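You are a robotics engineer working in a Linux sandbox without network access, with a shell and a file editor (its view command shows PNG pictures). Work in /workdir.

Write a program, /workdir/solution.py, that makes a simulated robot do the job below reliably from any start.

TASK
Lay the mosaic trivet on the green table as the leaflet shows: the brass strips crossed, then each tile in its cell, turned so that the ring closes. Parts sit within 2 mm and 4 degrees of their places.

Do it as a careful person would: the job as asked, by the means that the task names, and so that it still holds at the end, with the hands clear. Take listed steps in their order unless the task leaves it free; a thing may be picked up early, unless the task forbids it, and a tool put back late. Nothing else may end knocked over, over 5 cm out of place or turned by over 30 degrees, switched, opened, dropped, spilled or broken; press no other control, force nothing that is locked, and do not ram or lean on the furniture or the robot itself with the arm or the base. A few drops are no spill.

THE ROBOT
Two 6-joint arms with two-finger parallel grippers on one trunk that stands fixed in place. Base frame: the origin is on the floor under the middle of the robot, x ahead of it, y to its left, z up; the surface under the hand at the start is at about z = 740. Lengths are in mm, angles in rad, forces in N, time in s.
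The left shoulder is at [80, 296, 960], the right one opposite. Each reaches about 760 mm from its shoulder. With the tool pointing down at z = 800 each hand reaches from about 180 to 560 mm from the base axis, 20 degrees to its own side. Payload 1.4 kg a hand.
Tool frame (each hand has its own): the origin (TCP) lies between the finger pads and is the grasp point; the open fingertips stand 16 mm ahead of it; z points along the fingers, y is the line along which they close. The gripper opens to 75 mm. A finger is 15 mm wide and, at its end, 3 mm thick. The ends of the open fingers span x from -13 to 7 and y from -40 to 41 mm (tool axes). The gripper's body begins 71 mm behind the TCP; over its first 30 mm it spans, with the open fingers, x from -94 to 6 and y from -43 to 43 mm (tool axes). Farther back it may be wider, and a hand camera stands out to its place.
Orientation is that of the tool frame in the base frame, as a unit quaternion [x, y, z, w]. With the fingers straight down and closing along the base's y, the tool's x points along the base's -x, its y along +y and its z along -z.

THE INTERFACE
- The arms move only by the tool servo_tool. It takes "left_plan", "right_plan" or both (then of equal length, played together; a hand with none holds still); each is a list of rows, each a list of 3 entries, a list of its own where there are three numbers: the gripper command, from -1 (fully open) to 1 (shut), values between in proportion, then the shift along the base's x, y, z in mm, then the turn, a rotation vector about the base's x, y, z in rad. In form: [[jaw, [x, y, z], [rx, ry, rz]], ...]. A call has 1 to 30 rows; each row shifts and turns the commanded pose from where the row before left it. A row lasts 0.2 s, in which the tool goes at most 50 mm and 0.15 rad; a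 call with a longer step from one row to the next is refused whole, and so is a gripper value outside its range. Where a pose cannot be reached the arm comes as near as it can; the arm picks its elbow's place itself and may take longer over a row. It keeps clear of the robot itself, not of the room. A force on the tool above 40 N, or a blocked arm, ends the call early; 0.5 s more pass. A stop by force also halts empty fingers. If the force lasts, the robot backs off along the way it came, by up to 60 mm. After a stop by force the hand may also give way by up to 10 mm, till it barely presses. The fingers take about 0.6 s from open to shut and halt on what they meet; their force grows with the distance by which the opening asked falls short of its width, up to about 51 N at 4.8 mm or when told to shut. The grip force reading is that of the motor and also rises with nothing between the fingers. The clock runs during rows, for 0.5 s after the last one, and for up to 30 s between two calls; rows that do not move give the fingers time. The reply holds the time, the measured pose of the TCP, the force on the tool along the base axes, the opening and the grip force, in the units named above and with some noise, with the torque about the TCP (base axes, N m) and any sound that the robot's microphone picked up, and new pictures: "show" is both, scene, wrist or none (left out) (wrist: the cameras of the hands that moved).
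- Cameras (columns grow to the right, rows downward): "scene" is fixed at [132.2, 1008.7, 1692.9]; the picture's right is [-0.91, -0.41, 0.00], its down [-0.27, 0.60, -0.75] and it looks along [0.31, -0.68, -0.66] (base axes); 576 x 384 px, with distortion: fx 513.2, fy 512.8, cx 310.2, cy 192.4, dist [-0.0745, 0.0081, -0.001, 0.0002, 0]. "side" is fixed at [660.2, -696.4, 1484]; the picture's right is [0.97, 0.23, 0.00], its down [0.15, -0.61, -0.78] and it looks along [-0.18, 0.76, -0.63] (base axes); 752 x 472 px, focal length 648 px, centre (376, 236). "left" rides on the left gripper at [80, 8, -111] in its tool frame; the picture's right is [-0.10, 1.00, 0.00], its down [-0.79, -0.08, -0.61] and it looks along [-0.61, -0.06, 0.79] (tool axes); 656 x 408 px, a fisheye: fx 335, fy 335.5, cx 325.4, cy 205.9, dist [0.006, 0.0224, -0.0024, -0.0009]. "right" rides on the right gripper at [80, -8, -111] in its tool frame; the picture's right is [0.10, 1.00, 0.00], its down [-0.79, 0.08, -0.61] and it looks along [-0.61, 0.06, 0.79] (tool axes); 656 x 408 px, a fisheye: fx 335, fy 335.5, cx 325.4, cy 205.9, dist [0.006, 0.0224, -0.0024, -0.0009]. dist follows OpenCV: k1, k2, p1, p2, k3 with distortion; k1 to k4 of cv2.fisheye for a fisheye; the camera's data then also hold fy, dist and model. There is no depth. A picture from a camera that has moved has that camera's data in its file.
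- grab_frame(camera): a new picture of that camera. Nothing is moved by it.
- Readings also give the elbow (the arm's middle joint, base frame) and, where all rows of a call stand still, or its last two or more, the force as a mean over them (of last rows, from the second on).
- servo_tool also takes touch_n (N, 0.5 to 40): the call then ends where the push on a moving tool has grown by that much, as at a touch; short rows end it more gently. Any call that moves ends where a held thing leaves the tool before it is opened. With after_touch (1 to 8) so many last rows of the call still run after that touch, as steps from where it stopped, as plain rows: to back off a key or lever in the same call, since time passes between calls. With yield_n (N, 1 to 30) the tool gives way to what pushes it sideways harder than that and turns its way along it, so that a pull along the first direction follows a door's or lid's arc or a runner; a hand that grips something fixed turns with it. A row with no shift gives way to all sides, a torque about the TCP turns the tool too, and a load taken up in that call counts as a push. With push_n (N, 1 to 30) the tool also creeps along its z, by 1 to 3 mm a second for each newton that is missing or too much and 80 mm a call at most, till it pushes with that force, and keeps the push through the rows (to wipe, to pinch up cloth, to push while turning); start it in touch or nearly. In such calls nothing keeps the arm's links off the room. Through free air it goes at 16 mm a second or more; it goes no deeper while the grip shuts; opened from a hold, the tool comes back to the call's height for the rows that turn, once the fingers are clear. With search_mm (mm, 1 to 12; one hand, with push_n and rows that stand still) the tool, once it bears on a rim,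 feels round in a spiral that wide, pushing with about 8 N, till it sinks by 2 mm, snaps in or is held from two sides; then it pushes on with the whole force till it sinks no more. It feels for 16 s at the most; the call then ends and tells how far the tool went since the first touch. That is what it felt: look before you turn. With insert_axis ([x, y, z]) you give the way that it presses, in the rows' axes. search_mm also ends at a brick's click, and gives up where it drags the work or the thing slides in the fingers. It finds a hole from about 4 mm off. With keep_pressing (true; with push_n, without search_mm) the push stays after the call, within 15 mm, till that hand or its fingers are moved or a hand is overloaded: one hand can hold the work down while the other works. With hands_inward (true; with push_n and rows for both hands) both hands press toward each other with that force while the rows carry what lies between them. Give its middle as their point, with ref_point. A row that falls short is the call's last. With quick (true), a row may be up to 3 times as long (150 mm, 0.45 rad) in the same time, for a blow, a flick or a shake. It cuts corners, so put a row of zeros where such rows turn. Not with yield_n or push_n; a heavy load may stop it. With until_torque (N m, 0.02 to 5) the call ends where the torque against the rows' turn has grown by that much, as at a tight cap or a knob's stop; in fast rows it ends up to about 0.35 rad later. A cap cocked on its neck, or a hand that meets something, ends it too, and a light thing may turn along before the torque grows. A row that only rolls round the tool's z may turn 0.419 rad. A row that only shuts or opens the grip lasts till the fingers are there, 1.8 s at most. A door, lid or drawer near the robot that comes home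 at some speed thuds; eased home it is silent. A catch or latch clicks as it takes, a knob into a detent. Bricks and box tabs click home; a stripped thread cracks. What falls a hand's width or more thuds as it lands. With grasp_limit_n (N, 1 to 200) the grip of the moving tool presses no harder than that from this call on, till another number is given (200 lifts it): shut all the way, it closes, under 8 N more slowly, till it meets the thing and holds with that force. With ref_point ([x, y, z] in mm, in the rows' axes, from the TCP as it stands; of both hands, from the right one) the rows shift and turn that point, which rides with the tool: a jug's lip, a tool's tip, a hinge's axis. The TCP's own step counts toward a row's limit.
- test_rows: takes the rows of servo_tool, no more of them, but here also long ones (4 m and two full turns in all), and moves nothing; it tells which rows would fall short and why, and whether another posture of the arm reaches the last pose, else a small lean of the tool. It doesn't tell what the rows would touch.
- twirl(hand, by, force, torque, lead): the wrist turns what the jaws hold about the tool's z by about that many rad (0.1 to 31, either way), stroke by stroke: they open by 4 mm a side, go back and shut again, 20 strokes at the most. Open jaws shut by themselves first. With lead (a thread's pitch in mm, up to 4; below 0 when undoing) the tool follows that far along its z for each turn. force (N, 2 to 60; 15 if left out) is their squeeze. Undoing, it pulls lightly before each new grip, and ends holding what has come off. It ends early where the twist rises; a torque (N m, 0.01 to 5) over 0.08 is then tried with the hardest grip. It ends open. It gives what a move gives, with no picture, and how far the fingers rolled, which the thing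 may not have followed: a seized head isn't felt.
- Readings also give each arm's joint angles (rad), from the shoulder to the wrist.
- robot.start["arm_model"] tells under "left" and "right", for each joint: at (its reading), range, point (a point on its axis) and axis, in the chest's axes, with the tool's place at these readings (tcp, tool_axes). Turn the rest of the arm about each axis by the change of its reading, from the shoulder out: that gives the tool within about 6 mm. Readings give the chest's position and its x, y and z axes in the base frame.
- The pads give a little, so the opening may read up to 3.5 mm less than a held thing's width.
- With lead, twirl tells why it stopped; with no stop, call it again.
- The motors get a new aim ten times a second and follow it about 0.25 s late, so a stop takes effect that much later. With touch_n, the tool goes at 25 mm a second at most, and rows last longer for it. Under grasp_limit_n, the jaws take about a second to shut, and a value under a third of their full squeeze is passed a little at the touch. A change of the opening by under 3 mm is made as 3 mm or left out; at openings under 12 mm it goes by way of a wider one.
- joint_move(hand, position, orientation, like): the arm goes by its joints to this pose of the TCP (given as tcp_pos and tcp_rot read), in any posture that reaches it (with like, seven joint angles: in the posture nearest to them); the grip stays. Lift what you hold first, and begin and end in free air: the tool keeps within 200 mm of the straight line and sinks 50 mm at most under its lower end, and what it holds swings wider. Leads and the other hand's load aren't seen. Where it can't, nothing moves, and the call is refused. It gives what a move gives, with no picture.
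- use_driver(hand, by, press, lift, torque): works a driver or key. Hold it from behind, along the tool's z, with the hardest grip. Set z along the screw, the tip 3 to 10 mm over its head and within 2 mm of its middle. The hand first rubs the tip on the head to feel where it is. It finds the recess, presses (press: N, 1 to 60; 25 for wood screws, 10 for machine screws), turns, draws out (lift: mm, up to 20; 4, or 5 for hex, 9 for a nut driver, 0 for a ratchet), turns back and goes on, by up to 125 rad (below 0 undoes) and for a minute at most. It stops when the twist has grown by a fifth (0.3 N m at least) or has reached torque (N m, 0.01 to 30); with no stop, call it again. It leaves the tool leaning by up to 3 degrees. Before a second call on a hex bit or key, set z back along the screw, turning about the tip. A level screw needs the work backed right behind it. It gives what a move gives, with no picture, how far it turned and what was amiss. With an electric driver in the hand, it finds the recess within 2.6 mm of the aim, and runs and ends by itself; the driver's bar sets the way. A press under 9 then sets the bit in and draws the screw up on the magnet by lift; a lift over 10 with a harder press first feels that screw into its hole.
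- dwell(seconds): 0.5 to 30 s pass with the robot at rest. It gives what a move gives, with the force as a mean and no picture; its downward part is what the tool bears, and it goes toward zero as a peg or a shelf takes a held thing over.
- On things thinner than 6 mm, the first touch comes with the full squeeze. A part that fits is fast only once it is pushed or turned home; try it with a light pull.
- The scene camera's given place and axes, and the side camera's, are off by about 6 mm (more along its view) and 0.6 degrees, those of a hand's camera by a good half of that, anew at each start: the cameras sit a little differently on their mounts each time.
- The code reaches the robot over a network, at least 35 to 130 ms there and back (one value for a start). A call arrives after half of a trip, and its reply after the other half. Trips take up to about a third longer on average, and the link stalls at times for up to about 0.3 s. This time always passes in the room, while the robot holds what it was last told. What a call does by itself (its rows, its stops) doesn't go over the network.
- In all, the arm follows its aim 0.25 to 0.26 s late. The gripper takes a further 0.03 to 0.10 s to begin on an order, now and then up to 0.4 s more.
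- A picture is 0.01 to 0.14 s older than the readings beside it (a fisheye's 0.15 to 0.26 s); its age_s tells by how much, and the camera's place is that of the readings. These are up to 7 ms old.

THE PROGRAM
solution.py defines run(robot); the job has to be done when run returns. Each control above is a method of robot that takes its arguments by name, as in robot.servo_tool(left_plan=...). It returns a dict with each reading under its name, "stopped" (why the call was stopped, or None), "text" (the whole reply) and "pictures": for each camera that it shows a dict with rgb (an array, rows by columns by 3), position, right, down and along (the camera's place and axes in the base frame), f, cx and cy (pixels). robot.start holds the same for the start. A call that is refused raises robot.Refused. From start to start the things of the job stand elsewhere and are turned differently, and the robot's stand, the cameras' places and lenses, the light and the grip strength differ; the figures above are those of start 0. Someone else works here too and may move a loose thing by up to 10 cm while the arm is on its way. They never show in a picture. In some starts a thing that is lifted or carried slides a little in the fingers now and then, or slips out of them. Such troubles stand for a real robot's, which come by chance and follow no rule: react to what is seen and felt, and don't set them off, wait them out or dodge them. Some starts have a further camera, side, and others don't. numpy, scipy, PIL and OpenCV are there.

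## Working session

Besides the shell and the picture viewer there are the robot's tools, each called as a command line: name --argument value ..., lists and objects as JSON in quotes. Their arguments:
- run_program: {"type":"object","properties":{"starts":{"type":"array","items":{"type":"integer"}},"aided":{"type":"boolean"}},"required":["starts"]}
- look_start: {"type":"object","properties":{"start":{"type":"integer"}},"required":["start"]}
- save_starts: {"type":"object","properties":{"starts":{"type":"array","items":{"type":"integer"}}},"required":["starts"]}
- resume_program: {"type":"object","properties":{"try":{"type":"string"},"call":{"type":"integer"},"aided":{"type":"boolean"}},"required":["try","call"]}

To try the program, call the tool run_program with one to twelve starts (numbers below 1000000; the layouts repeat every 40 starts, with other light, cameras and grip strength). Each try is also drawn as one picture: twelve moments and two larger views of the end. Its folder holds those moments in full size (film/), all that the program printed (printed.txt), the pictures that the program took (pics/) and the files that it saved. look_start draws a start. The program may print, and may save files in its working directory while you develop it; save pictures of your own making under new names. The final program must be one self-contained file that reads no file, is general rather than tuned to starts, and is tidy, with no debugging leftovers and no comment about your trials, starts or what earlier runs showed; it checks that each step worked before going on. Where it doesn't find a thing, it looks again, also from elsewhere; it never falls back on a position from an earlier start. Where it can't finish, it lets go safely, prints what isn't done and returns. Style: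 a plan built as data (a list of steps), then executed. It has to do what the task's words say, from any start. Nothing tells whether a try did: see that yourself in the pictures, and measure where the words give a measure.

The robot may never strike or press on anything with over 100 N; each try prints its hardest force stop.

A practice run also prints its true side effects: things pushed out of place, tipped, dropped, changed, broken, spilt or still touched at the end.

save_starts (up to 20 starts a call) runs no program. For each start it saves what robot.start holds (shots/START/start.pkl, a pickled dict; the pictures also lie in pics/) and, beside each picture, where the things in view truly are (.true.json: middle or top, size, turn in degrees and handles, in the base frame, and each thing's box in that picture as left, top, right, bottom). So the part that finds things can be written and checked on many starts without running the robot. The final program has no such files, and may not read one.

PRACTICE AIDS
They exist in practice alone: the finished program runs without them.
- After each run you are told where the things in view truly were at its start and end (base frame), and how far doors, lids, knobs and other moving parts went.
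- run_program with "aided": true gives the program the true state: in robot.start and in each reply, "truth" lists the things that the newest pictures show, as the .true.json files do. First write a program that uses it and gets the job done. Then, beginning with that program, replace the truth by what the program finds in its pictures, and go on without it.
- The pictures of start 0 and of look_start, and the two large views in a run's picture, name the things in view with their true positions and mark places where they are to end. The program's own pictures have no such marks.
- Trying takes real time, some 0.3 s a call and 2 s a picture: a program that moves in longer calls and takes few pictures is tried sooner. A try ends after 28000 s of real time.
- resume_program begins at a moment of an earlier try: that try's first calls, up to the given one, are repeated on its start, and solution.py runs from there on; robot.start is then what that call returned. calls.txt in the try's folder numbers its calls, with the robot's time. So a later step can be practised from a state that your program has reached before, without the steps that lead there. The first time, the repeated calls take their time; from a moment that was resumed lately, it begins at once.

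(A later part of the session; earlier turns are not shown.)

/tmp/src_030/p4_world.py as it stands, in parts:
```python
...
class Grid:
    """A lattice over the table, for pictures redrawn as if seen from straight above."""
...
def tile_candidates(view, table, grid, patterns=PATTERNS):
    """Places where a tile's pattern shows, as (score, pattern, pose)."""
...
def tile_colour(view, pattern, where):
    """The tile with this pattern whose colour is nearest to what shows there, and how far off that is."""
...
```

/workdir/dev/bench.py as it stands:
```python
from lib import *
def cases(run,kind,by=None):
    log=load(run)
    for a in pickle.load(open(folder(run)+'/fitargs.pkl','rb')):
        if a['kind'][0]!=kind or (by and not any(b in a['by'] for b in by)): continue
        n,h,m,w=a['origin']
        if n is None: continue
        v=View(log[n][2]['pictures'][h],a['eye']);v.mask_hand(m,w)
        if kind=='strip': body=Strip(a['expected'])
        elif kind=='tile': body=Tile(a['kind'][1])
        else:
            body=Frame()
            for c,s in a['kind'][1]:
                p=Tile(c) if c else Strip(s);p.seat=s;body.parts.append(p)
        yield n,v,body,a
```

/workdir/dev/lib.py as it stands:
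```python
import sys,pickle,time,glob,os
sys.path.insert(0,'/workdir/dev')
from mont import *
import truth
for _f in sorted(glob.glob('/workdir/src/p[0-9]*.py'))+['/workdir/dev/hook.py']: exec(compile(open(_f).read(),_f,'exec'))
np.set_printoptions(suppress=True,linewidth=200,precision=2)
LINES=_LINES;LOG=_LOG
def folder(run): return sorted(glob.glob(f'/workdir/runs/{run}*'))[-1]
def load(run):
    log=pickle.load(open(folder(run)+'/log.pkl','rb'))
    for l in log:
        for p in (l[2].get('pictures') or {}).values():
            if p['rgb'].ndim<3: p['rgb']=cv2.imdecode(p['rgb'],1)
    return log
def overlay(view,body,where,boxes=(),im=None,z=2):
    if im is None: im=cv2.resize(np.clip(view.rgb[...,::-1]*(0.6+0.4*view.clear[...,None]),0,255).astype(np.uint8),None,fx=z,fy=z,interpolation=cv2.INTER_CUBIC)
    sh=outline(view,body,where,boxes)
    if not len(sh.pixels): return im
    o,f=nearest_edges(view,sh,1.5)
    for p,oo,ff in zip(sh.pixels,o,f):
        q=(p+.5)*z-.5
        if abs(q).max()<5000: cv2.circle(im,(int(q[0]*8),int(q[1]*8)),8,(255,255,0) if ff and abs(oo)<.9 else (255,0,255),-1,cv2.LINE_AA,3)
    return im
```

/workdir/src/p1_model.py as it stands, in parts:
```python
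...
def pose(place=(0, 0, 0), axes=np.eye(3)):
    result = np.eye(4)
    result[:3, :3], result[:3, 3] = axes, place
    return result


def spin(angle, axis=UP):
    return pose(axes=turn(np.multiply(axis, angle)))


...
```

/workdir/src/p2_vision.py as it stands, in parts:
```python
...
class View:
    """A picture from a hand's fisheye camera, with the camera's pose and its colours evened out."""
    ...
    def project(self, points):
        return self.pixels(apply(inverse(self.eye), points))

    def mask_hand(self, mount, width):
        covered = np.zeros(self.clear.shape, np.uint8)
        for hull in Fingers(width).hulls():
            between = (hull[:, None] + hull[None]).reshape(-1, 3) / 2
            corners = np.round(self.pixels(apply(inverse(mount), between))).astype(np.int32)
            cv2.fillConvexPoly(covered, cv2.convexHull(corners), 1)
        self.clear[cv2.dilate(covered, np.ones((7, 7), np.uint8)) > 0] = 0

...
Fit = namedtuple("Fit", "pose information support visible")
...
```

```bash
cd /workdir/dev; cat > t47.py <<'E'
from bench import *
L=load('032_start8')
ims=[]
for n,v,body,a in cases('032_start8','tile',['find_tiles']):
    if 95<=n<=110 and body.colour=='brown':
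        b=Fit(*a['best']); print(n,a['origin'][1],v.eye[:3,3].round(),a['expected'][:3,3].round(),b.pose[:3,3].round(),'%.2f %.2f'%(b.support,b.visible))
FA=pickle.load(open(folder('032_start8')+'/fitargs.pkl','rb'))
seen={f['origin'][:2]:f for f in FA if f['origin'][0] and 95<=f['origin'][0]<=110}
T=pose((192,-151,746.5))@spin(np.radians(-46))
for (n,h),f in sorted(seen.items()):
    v=View(L[n][2]['pictures'][h],f['eye']); v.mask_hand(*f['origin'][2:])
    p=v.project(T[None,:3,3])[0]
    if 0<p[0]<656 and 0<p[1]<408 and np.linalg.norm(v.eye[:3,3]-T[:3,3])<420:
        eye=v.eye[:3,3]
        c=[(round(s,2),pt,w[:3,3].round().tolist(),tile_colour(v,pt,w)) for s,pt,w in tile_candidates(v,740,Grid(2.5,eye[:2]-260,eye[:2]+340),{'corner'}) if np.linalg.norm((w-T)[:2,3])<40]
        print(n,h,eye.round(),p.round(),c)
        ims.append(L[n][2]['pictures'][h]['rgb'][::-1,::-1,::-1])
cv2.imwrite('../view/a.png',cv2.hconcat(ims[:3]))
E
PYTHONPATH=.:$PYTHONPATH python t47.py
```

```text
96 left [ 203.  216. 1000.] [391. 381. 747.] [390. 381. 747.] 0.25 1.00
96 left [ 203.  216. 1000.] [508. 381. 747.] [509. 380. 747.] 0.18 0.81
96 right [ 218. -121. 1035.] [ 448. -238.  747.] [ 445. -235.  745.] 0.18 0.95
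98 left [ 453.  393. 1023.] [770. 395. 747.] [773. 393. 747.] 0.09 1.00
98 left [ 453.  393. 1023.] [605. 395. 747.] [605. 395. 743.] 0.24 1.00
98 left [ 453.  393. 1023.] [585. 395. 747.] [589. 395. 743.] 0.25 1.00
98 left [ 453.  393. 1023.] [715. 395. 747.] [717. 395. 748.] 0.12 1.00
98 left [ 453.  393. 1023.] [700. 395. 747.] [703. 395. 746.] 0.21 1.00
100 left [495. 235. 978.] [503. 555. 747.] [504. 555. 748.] 0.22 1.00
100 left [495. 235. 978.] [668. 385. 747.] [667. 386. 747.] 0.22 1.00
100 left [495. 235. 978.] [768. 385. 747.] [767. 386. 748.] 0.16 0.96
100 left [495. 235. 978.] [603. 385. 747.] [603. 387. 745.] 0.23 1.00
100 left [495. 235. 978.] [553. 385. 747.] [552. 386. 746.] 0.23 1.00
100 left [495. 235. 978.] [473. 555. 747.] [471. 555. 747.] 0.26 1.00
100 left [495. 235. 978.] [450. 555. 747.] [451. 555. 748.] 0.29 1.00
100 left [495. 235. 978.] [750. 167. 747.] [749. 164. 748.] 0.32 0.91
100 left [495. 235. 978.] [800. 190. 747.] [795. 191. 743.] 0.36 1.00
100 left [495. 235. 978.] [630. 555. 747.] [631. 553. 749.] 0.17 1.00
100 right [ 429. -137.  973.] [ 734. -149.  747.] [ 735. -149.  747.] 0.41 0.99
102 left [466. 160. 983.] [661. 378. 747.] [662. 378. 748.] 0.15 1.00
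102 left [466. 160. 983.] [709. 378. 747.] [707. 379. 744.] 0.24 1.00
102 left [466. 160. 983.] [276. 378. 747.] [270. 379. 746.] 0.21 0.90
102 left [466. 160. 983.] [309. 378. 747.] [310. 379. 748.] 0.19 1.00
102 left [466. 160. 983.] [771. 133. 747.] [770. 136. 747.] 0.17 1.00
102 left [466. 160. 983.] [751. 165. 747.] [751. 168. 748.] 0.25 1.00
102 left [466. 160. 983.] [271. 428. 747.] [269. 427. 748.] 0.15 0.80
102 right [ 442. -203. 1002.] [ 730. -138.  747.] [ 732. -137.  747.] 0.24 1.00
102 right [ 442. -203. 1002.] [762. -36. 747.] [762. -32. 750.] 0.31 0.96
102 right [ 442. -203. 1002.] [742.  64. 747.] [742.  67. 750.] 0.34 1.00
104 left [ 443.  206. 1003.] [748. 378. 747.] [746. 380. 746.] 0.18 1.00
104 left [ 443.  206. 1003.] [713. 378. 747.] [715. 378. 749.] 0.22 1.00
104 left [ 443.  206. 1003.] [538. 381. 747.] [539. 382. 745.] 0.23 1.00
104 left [ 443.  206. 1003.] [750.  61. 747.] [747.  63. 751.] 0.28 1.00
104 left [ 443.  206. 1003.] [748. 158. 747.] [748. 155. 746.] 0.28 0.93
104 right [ 466. -158.  985.] [ 731. -153.  747.] [ 731. -158.  748.] 0.25 1.00
104 right [ 466. -158.  985.] [ 756. -181.  747.] [ 753. -179.  741.] 0.24 1.00
104 right [ 466. -158.  985.] [784. -58. 747.] [783. -52. 746.] 0.14 0.91
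104 right [ 466. -158.  985.] [684. -36. 747.] [683. -34. 749.] 0.32 0.88
104 right [ 466. -158.  985.] [ 441. -396.  747.] [ 440. -397.  749.] 0.11 1.00
106 left [432. 139. 975.] [740. 374. 747.] [739. 374. 748.] 0.19 1.00
106 left [432. 139. 975.] [700. 374. 747.] [698. 373. 747.] 0.21 1.00
106 right [ 496. -234.  987.] [ 754. -176.  747.] [ 749. -174.  741.] 0.32 1.00
106 right [ 496. -234.  987.] [ 429. -414.  747.] [ 429. -414.  745.] 0.20 0.82
106 right [ 496. -234.  987.] [ 394. -454.  747.] [ 396. -452.  747.] 0.11 1.00
108 left [ 340.   94. 1010.] [595. 374. 747.] [595. 373. 747.] 0.19 1.00
108 left [ 340.   94. 1010.] [565. 374. 747.] [566. 374. 748.] 0.19 1.00
108 left [ 340.   94. 1010.] [522. 374. 747.] [522. 376. 748.] 0.14 1.00
110 left [ 222.  118. 1031.] [409. 378. 747.] [407. 380. 744.] 0.27 1.00
110 left [ 222.  118. 1031.] [524. 376. 747.] [523. 378. 747.] 0.19 1.00
110 right [ 208. -219.  998.] [ 453. -431.  747.] [ 450. -428.  741.] 0.22 1.00
110 right [ 208. -219.  998.] [ 430. -414.  747.] [ 429. -412.  746.] 0.12 1.00
110 right [ 208. -219.  998.] [428.  99. 747.] [427.  96. 739.] 0.07 0.45
110 right [ 208. -219.  998.] [485.  99. 747.] [483. 100. 745.] 0.06 0.70
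110 right [ 208. -219.  998.] [ 460. -386.  747.] [ 461. -387.  751.] 0.18 1.00
110 right [ 208. -219.  998.] [ 430. -451.  747.] [ 428. -448.  740.] 0.27 1.00
96 left [ 203.  216. 1000.] [371. 374. 759.] [364. 377. 754.] 0.20 1.00
96 left [ 203.  216. 1000.] [493. 374. 759.] [492. 376. 758.] 0.16 1.00
96 right [ 218. -121. 1035.] [ 435. -233.  759.] [ 435. -233.  752.] 0.23 1.00
98 left [ 453.  393. 1023.] [760. 395. 759.] [760. 394. 758.] 0.14 1.00
98 left [ 453.  393. 1023.] [600. 395. 759.] [598. 397. 757.] 0.17 1.00
98 left [ 453.  393. 1023.] [703. 395. 759.] [704. 396. 765.] 0.17 1.00
98 left [ 453.  393. 1023.] [653. 395. 759.] [655. 395. 760.] 0.22 1.00
98 left [ 453.  393. 1023.] [528. 395. 759.] [521. 395. 762.] 0.25 0.76
100 left [495. 235. 978.] [500. 540. 759.] [500. 538. 760.] 0.23 1.00
100 left [495. 235. 978.] [533. 540. 759.] [531. 539. 757.] 0.30 0.86
100 left [495. 235. 978.] [473. 540. 759.] [471. 539. 758.] 0.25 1.00
100 left [495. 235. 978.] [453. 540. 759.] [453. 538. 763.] 0.27 1.00
100 left [495. 235. 978.] [658. 377. 759.] [658. 378. 757.] 0.19 1.00
100 left [495. 235. 978.] [768. 377. 759.] [767. 378. 758.] 0.20 0.99
100 left [495. 235. 978.] [598. 377. 759.] [600. 376. 763.] 0.23 1.00
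100 left [495. 235. 978.] [545. 377. 759.] [546. 377. 762.] 0.25 1.00
100 left [495. 235. 978.] [625. 540. 759.] [629. 538. 758.] 0.25 1.00
100 left [495. 235. 978.] [738. 172. 759.] [738. 173. 762.] 0.26 0.95
100 left [495. 235. 978.] [810. 185. 759.] [809. 183. 760.] 0.15 0.89
100 right [ 429. -137.  973.] [587. 133. 759.] [585. 134. 759.] 0.27 0.95
100 right [ 429. -137.  973.] [ 749. -179.  759.] [ 750. -176.  759.] 0.29 1.00
100 right [ 429. -137.  973.] [ 719. -149.  759.] [ 719. -152.  756.] 0.43 1.00
100 right [ 429. -137.  973.] [734.  58. 759.] [736.  57. 762.] 0.35 0.81
102 left [466. 160. 983.] [586. 155. 759.] [590. 156. 752.] 0.39 0.86
102 left [466. 160. 983.] [286. 368. 759.] [276. 366. 762.] 0.36 0.75
102 left [466. 160. 983.] [316. 368. 759.] [318. 368. 759.] 0.18 1.00
102 left [466. 160. 983.] [651. 368. 759.] [651. 366. 759.] 0.19 1.00
102 left [466. 160. 983.] [761. 133. 759.] [765. 129. 764.] 0.25 1.00
102 left [466. 160. 983.] [694. 365. 759.] [692. 368. 763.] 0.18 0.99
102 left [466. 160. 983.] [614. 368. 759.] [617. 369. 759.] 0.22 1.00
102 left [466. 160. 983.] [591. 368. 759.] [592. 365. 765.] 0.20 1.00
102 left [466. 160. 983.] [736. 165. 759.] [734. 160. 763.] 0.30 1.00
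102 left [466. 160. 983.] [384. 368. 759.] [391. 372. 758.] 0.28 0.86
102 left [466. 160. 983.] [284. 410. 759.] [288. 407. 748.] 0.27 1.00
102 right [ 442. -203. 1002.] [750. -38. 759.] [752. -38. 759.] 0.26 0.97
102 right [ 442. -203. 1002.] [ 715. -143.  759.] [ 712. -150.  757.] 0.44 0.97
102 right [ 442. -203. 1002.] [750.  39. 759.] [753.  38. 766.] 0.25 1.00
102 right [ 442. -203. 1002.] [762. -61. 759.] [763. -62. 760.] 0.13 0.96
102 right [ 442. -203. 1002.] [730.  54. 759.] [731.  57. 764.] 0.32 1.00
104 left [ 443.  206. 1003.] [588. 156. 759.] [588. 156. 756.] 0.31 0.88
104 left [ 443.  206. 1003.] [748. 371. 759.] [747. 373. 757.] 0.19 1.00
104 left [ 443.  206. 1003.] [700. 371. 759.] [700. 371. 761.] 0.25 1.00
104 left [ 443.  206. 1003.] [578. 371. 759.] [579. 374. 758.] 0.23 0.99
104 left [ 443.  206. 1003.] [535. 371. 759.] [538. 372. 761.] 0.23 1.00
104 left [ 443.  206. 1003.] [753. 131. 759.] [754. 133. 759.] 0.26 1.00
104 left [ 443.  206. 1003.] [750.  28. 759.] [748.  29. 753.] 0.17 1.00
104 left [ 443.  206. 1003.] [735.  66. 759.] [735.  68. 761.] 0.28 1.00
104 right [ 466. -158.  985.] [ 719. -153.  759.] [ 718. -159.  761.] 0.25 1.00
104 right [ 466. -158.  985.] [769. -63. 759.] [765. -61. 752.] 0.23 1.00
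104 right [ 466. -158.  985.] [ 744. -181.  759.] [ 739. -178.  751.] 0.21 1.00
104 right [ 466. -158.  985.] [ 401. -373.  759.] [ 402. -375.  759.] 0.18 1.00
104 right [ 466. -158.  985.] [ 441. -386.  759.] [ 441. -388.  757.] 0.21 1.00
104 right [ 466. -158.  985.] [ 779. -108.  759.] [ 779. -109.  760.] 0.23 1.00
106 left [432. 139. 975.] [585. 151. 759.] [586. 152. 757.] 0.32 1.00
106 left [432. 139. 975.] [732. 361. 759.] [733. 360. 759.] 0.22 1.00
106 left [432. 139. 975.] [682. 361. 759.] [682. 361. 760.] 0.20 0.99
106 left [432. 139. 975.] [737. 166. 759.] [740. 166. 759.] 0.28 1.00
106 left [432. 139. 975.] [737.  66. 759.] [738.  64. 761.] 0.27 1.00
106 right [ 496. -234.  987.] [ 741. -179.  759.] [ 735. -177.  754.] 0.32 1.00
106 right [ 496. -234.  987.] [ 434. -401.  759.] [ 432. -403.  758.] 0.20 0.80
108 left [ 340.   94. 1010.] [582. 362. 759.] [583. 361. 758.] 0.19 1.00
108 left [ 340.   94. 1010.] [555. 362. 759.] [557. 363. 760.] 0.23 1.00
108 left [ 340.   94. 1010.] [512. 362. 759.] [511. 362. 762.] 0.22 1.00
108 left [ 340.   94. 1010.] [642. 362. 759.] [644. 360. 761.] 0.22 1.00
110 left [ 222.  118. 1031.] [512. 366. 759.] [512. 365. 760.] 0.20 1.00
110 left [ 222.  118. 1031.] [402. 366. 759.] [401. 367. 758.] 0.29 1.00
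110 left [ 222.  118. 1031.] [482. 366. 759.] [484. 366. 760.] 0.23 1.00
110 left [ 222.  118. 1031.] [379. 368. 759.] [376. 371. 757.] 0.21 0.91
110 right [ 208. -219.  998.] [ 423. -406.  759.] [ 420. -405.  751.] 0.20 1.00
110 right [ 208. -219.  998.] [ 445. -376.  759.] [ 448. -379.  765.] 0.16 1.00
110 right [ 208. -219.  998.] [ 418. -441.  759.] [ 416. -438.  761.] 0.24 1.00
110 right [ 208. -219.  998.] [420.  84. 759.] [418.  84. 758.] 0.23 0.94
96 left [ 203.  216. 1000.] [478. 366. 769.] [478. 369. 768.] 0.21 0.94
96 left [ 203.  216. 1000.] [363. 366. 769.] [360. 371. 763.] 0.22 1.00
96 left [ 203.  216. 1000.] [421. 529. 769.] [423. 531. 768.] 0.24 0.96
96 left [ 203.  216. 1000.] [396. 529. 769.] [397. 529. 768.] 0.27 0.84
96 right [ 218. -121. 1035.] [ 425. -228.  769.] [ 424. -225.  767.] 0.23 0.93
98 left [ 453.  393. 1023.] [758. 395. 769.] [756. 395. 761.] 0.16 1.00
98 left [ 453.  393. 1023.] [595. 395. 769.] [595. 396. 760.] 0.24 1.00
98 left [ 453.  393. 1023.] [695. 395. 769.] [696. 397. 774.] 0.24 1.00
98 left [ 453.  393. 1023.] [643. 395. 769.] [642. 393. 773.] 0.20 1.00
98 left [ 453.  393. 1023.] [525. 395. 769.] [522. 394. 770.] 0.25 0.80
100 left [495. 235. 978.] [500. 527. 769.] [499. 524. 768.] 0.30 1.00
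100 left [495. 235. 978.] [473. 527. 769.] [473. 528. 769.] 0.24 1.00
100 left [495. 235. 978.] [758. 372. 769.] [761. 370. 772.] 0.22 0.99
100 left [495. 235. 978.] [655. 372. 769.] [657. 374. 764.] 0.20 1.00
100 left [495. 235. 978.] [683. 372. 769.] [681. 376. 762.] 0.22 1.00
100 left [495. 235. 978.] [800. 372. 769.] [800. 374. 768.] 0.22 1.00
100 left [495. 235. 978.] [595. 372. 769.] [595. 372. 771.] 0.20 1.00
100 left [495. 235. 978.] [620. 527. 769.] [622. 525. 767.] 0.29 0.97
100 left [495. 235. 978.] [543. 372. 769.] [542. 370. 772.] 0.22 1.00
100 left [495. 235. 978.] [728. 177. 769.] [727. 177. 772.] 0.26 0.95
100 left [495. 235. 978.] [793. 187. 769.] [790. 187. 772.] 0.10 0.90
100 right [ 429. -137.  973.] [579. 121. 769.] [576. 123. 768.] 0.37 0.99
100 right [ 429. -137.  973.] [ 732. -177.  769.] [ 729. -174.  760.] 0.25 1.00
100 right [ 429. -137.  973.] [ 704. -147.  769.] [ 705. -151.  767.] 0.43 0.99
100 right [ 429. -137.  973.] [744. -39. 769.] [747. -43. 769.] 0.43 0.68
100 right [ 429. -137.  973.] [734.  33. 769.] [733.  37. 770.] 0.26 0.71
100 right [ 429. -137.  973.] [432.  73. 769.] [437.  72. 764.] 0.24 1.00
102 left [466. 160. 983.] [581. 155. 769.] [580. 155. 769.] 0.38 0.84
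102 left [466. 160. 983.] [644. 358. 769.] [647. 357. 771.] 0.23 1.00
102 left [466. 160. 983.] [681. 358. 769.] [681. 358. 767.] 0.22 0.99
102 left [466. 160. 983.] [289. 358. 769.] [284. 357. 774.] 0.27 0.69
102 left [466. 160. 983.] [746. 135. 769.] [746. 137. 765.] 0.31 1.00
102 left [466. 160. 983.] [321. 358. 769.] [321. 361. 765.] 0.19 1.00
102 left [466. 160. 983.] [459. 480. 769.] [462. 479. 771.] 0.28 1.00
102 left [466. 160. 983.] [436. 480. 769.] [435. 480. 772.] 0.33 1.00
102 left [466. 160. 983.] [724. 165. 769.] [723. 160. 772.] 0.26 1.00
102 left [466. 160. 983.] [294. 398. 769.] [299. 394. 761.] 0.33 1.00
102 left [466. 160. 983.] [361. 435. 769.] [363. 439. 769.] 0.17 1.00
102 right [ 442. -203. 1002.] [ 705. -146.  769.] [ 707. -147.  769.] 0.39 0.99
102 right [ 442. -203. 1002.] [737. -46. 769.] [735. -45. 771.] 0.21 0.99
102 right [ 442. -203. 1002.] [760. -66. 769.] [762. -62. 766.] 0.23 0.95
102 right [ 442. -203. 1002.] [735.  29. 769.] [738.  26. 776.] 0.32 1.00
102 right [ 442. -203. 1002.] [ 555. -441.  769.] [ 555. -439.  769.] 0.23 1.00
104 left [ 443.  206. 1003.] [473. 526. 769.] [471. 527. 768.] 0.24 1.00
104 left [ 443.  206. 1003.] [580. 158. 769.] [581. 157. 769.] 0.31 1.00
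104 left [ 443.  206. 1003.] [528. 526. 769.] [528. 525. 768.] 0.22 1.00
104 left [ 443.  206. 1003.] [443. 526. 769.] [442. 527. 769.] 0.29 1.00
104 left [ 443.  206. 1003.] [748. 363. 769.] [752. 363. 771.] 0.22 1.00
104 left [ 443.  206. 1003.] [733. 363. 769.] [735. 362. 774.] 0.17 1.00
104 left [ 443.  206. 1003.] [688. 366. 769.] [687. 365. 771.] 0.23 0.94
104 left [ 443.  206. 1003.] [553. 366. 769.] [552. 364. 772.] 0.21 1.00
104 left [ 443.  206. 1003.] [528. 366. 769.] [529. 366. 770.] 0.23 1.00
104 left [ 443.  206. 1003.] [743. 133. 769.] [743. 135. 765.] 0.22 1.00
104 left [ 443.  206. 1003.] [743. -34. 769.] [739. -38. 770.] 0.26 1.00
104 left [ 443.  206. 1003.] [738.  36. 769.] [737.  36. 760.] 0.25 1.00
104 right [ 466. -158.  985.] [ 706. -151.  769.] [ 703. -150.  778.] 0.41 1.00
104 right [ 466. -158.  985.] [ 731. -178.  769.] [ 727. -177.  761.] 0.19 1.00
104 right [ 466. -158.  985.] [756. -66. 769.] [752. -63. 760.] 0.26 0.97
104 right [ 466. -158.  985.] [ 769. -253.  769.] [ 771. -253.  772.] 0.23 0.91
104 right [ 466. -158.  985.] [ 404. -368.  769.] [ 404. -368.  768.] 0.21 1.00
104 right [ 466. -158.  985.] [ 441. -376.  769.] [ 441. -379.  763.] 0.21 1.00
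106 left [432. 139. 975.] [580. 149. 769.] [580. 151. 764.] 0.34 1.00
106 left [432. 139. 975.] [717. 351. 769.] [718. 350. 769.] 0.20 1.00
106 left [432. 139. 975.] [672. 351. 769.] [672. 352. 770.] 0.20 0.95
106 left [432. 139. 975.] [722. 161. 769.] [722. 159. 771.] 0.28 1.00
106 left [432. 139. 975.] [750. -74. 769.] [750. -77. 771.] 0.27 0.89
106 left [432. 139. 975.] [742.  31. 769.] [746.  29. 771.] 0.34 1.00
106 left [432. 139. 975.] [742. -41. 769.] [741. -41. 770.] 0.29 1.00
106 left [432. 139. 975.] [722.  69. 769.] [726.  68. 770.] 0.19 0.97
106 right [ 496. -234.  987.] [ 731. -181.  769.] [ 732. -179.  756.] 0.30 1.00
106 right [ 496. -234.  987.] [ 436. -394.  769.] [ 435. -394.  770.] 0.22 0.79
108 left [ 340.   94. 1010.] [570. 352. 769.] [570. 354. 767.] 0.24 1.00
108 left [ 340.   94. 1010.] [547. 352. 769.] [548. 352. 769.] 0.21 1.00
108 left [ 340.   94. 1010.] [497. 352. 769.] [502. 353. 769.] 0.22 1.00
108 left [ 340.   94. 1010.] [632. 349. 769.] [635. 349. 775.] 0.22 1.00
108 right [ 456. -397. 1016.] [ 214. -179.  769.] [ 211. -176.  766.] 0.70 1.00
110 left [ 222.  118. 1031.] [397. 358. 769.] [397. 362. 766.] 0.27 1.00
110 left [ 222.  118. 1031.] [527. 356. 769.] [529. 354. 771.] 0.14 1.00
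110 left [ 222.  118. 1031.] [374. 358. 769.] [382. 356. 773.] 0.11 1.00
110 right [ 208. -219.  998.] [ 433. -411.  769.] [ 430. -411.  758.] 0.19 1.00
110 right [ 208. -219.  998.] [ 415. -399.  769.] [ 410. -397.  762.] 0.23 1.00
110 right [ 208. -219.  998.] [ 408. -431.  769.] [ 408. -429.  771.] 0.23 1.00
110 right [ 208. -219.  998.] [ 438. -371.  769.] [ 440. -373.  776.] 0.16 1.00
110 right [ 208. -219.  998.] [413.  71. 769.] [413.  71. 768.] 0.26 1.00
96 right [ 218. -121. 1035.] [298.  11.] []
110 left [ 222.  118. 1031.] [ 90. 164.] []
```

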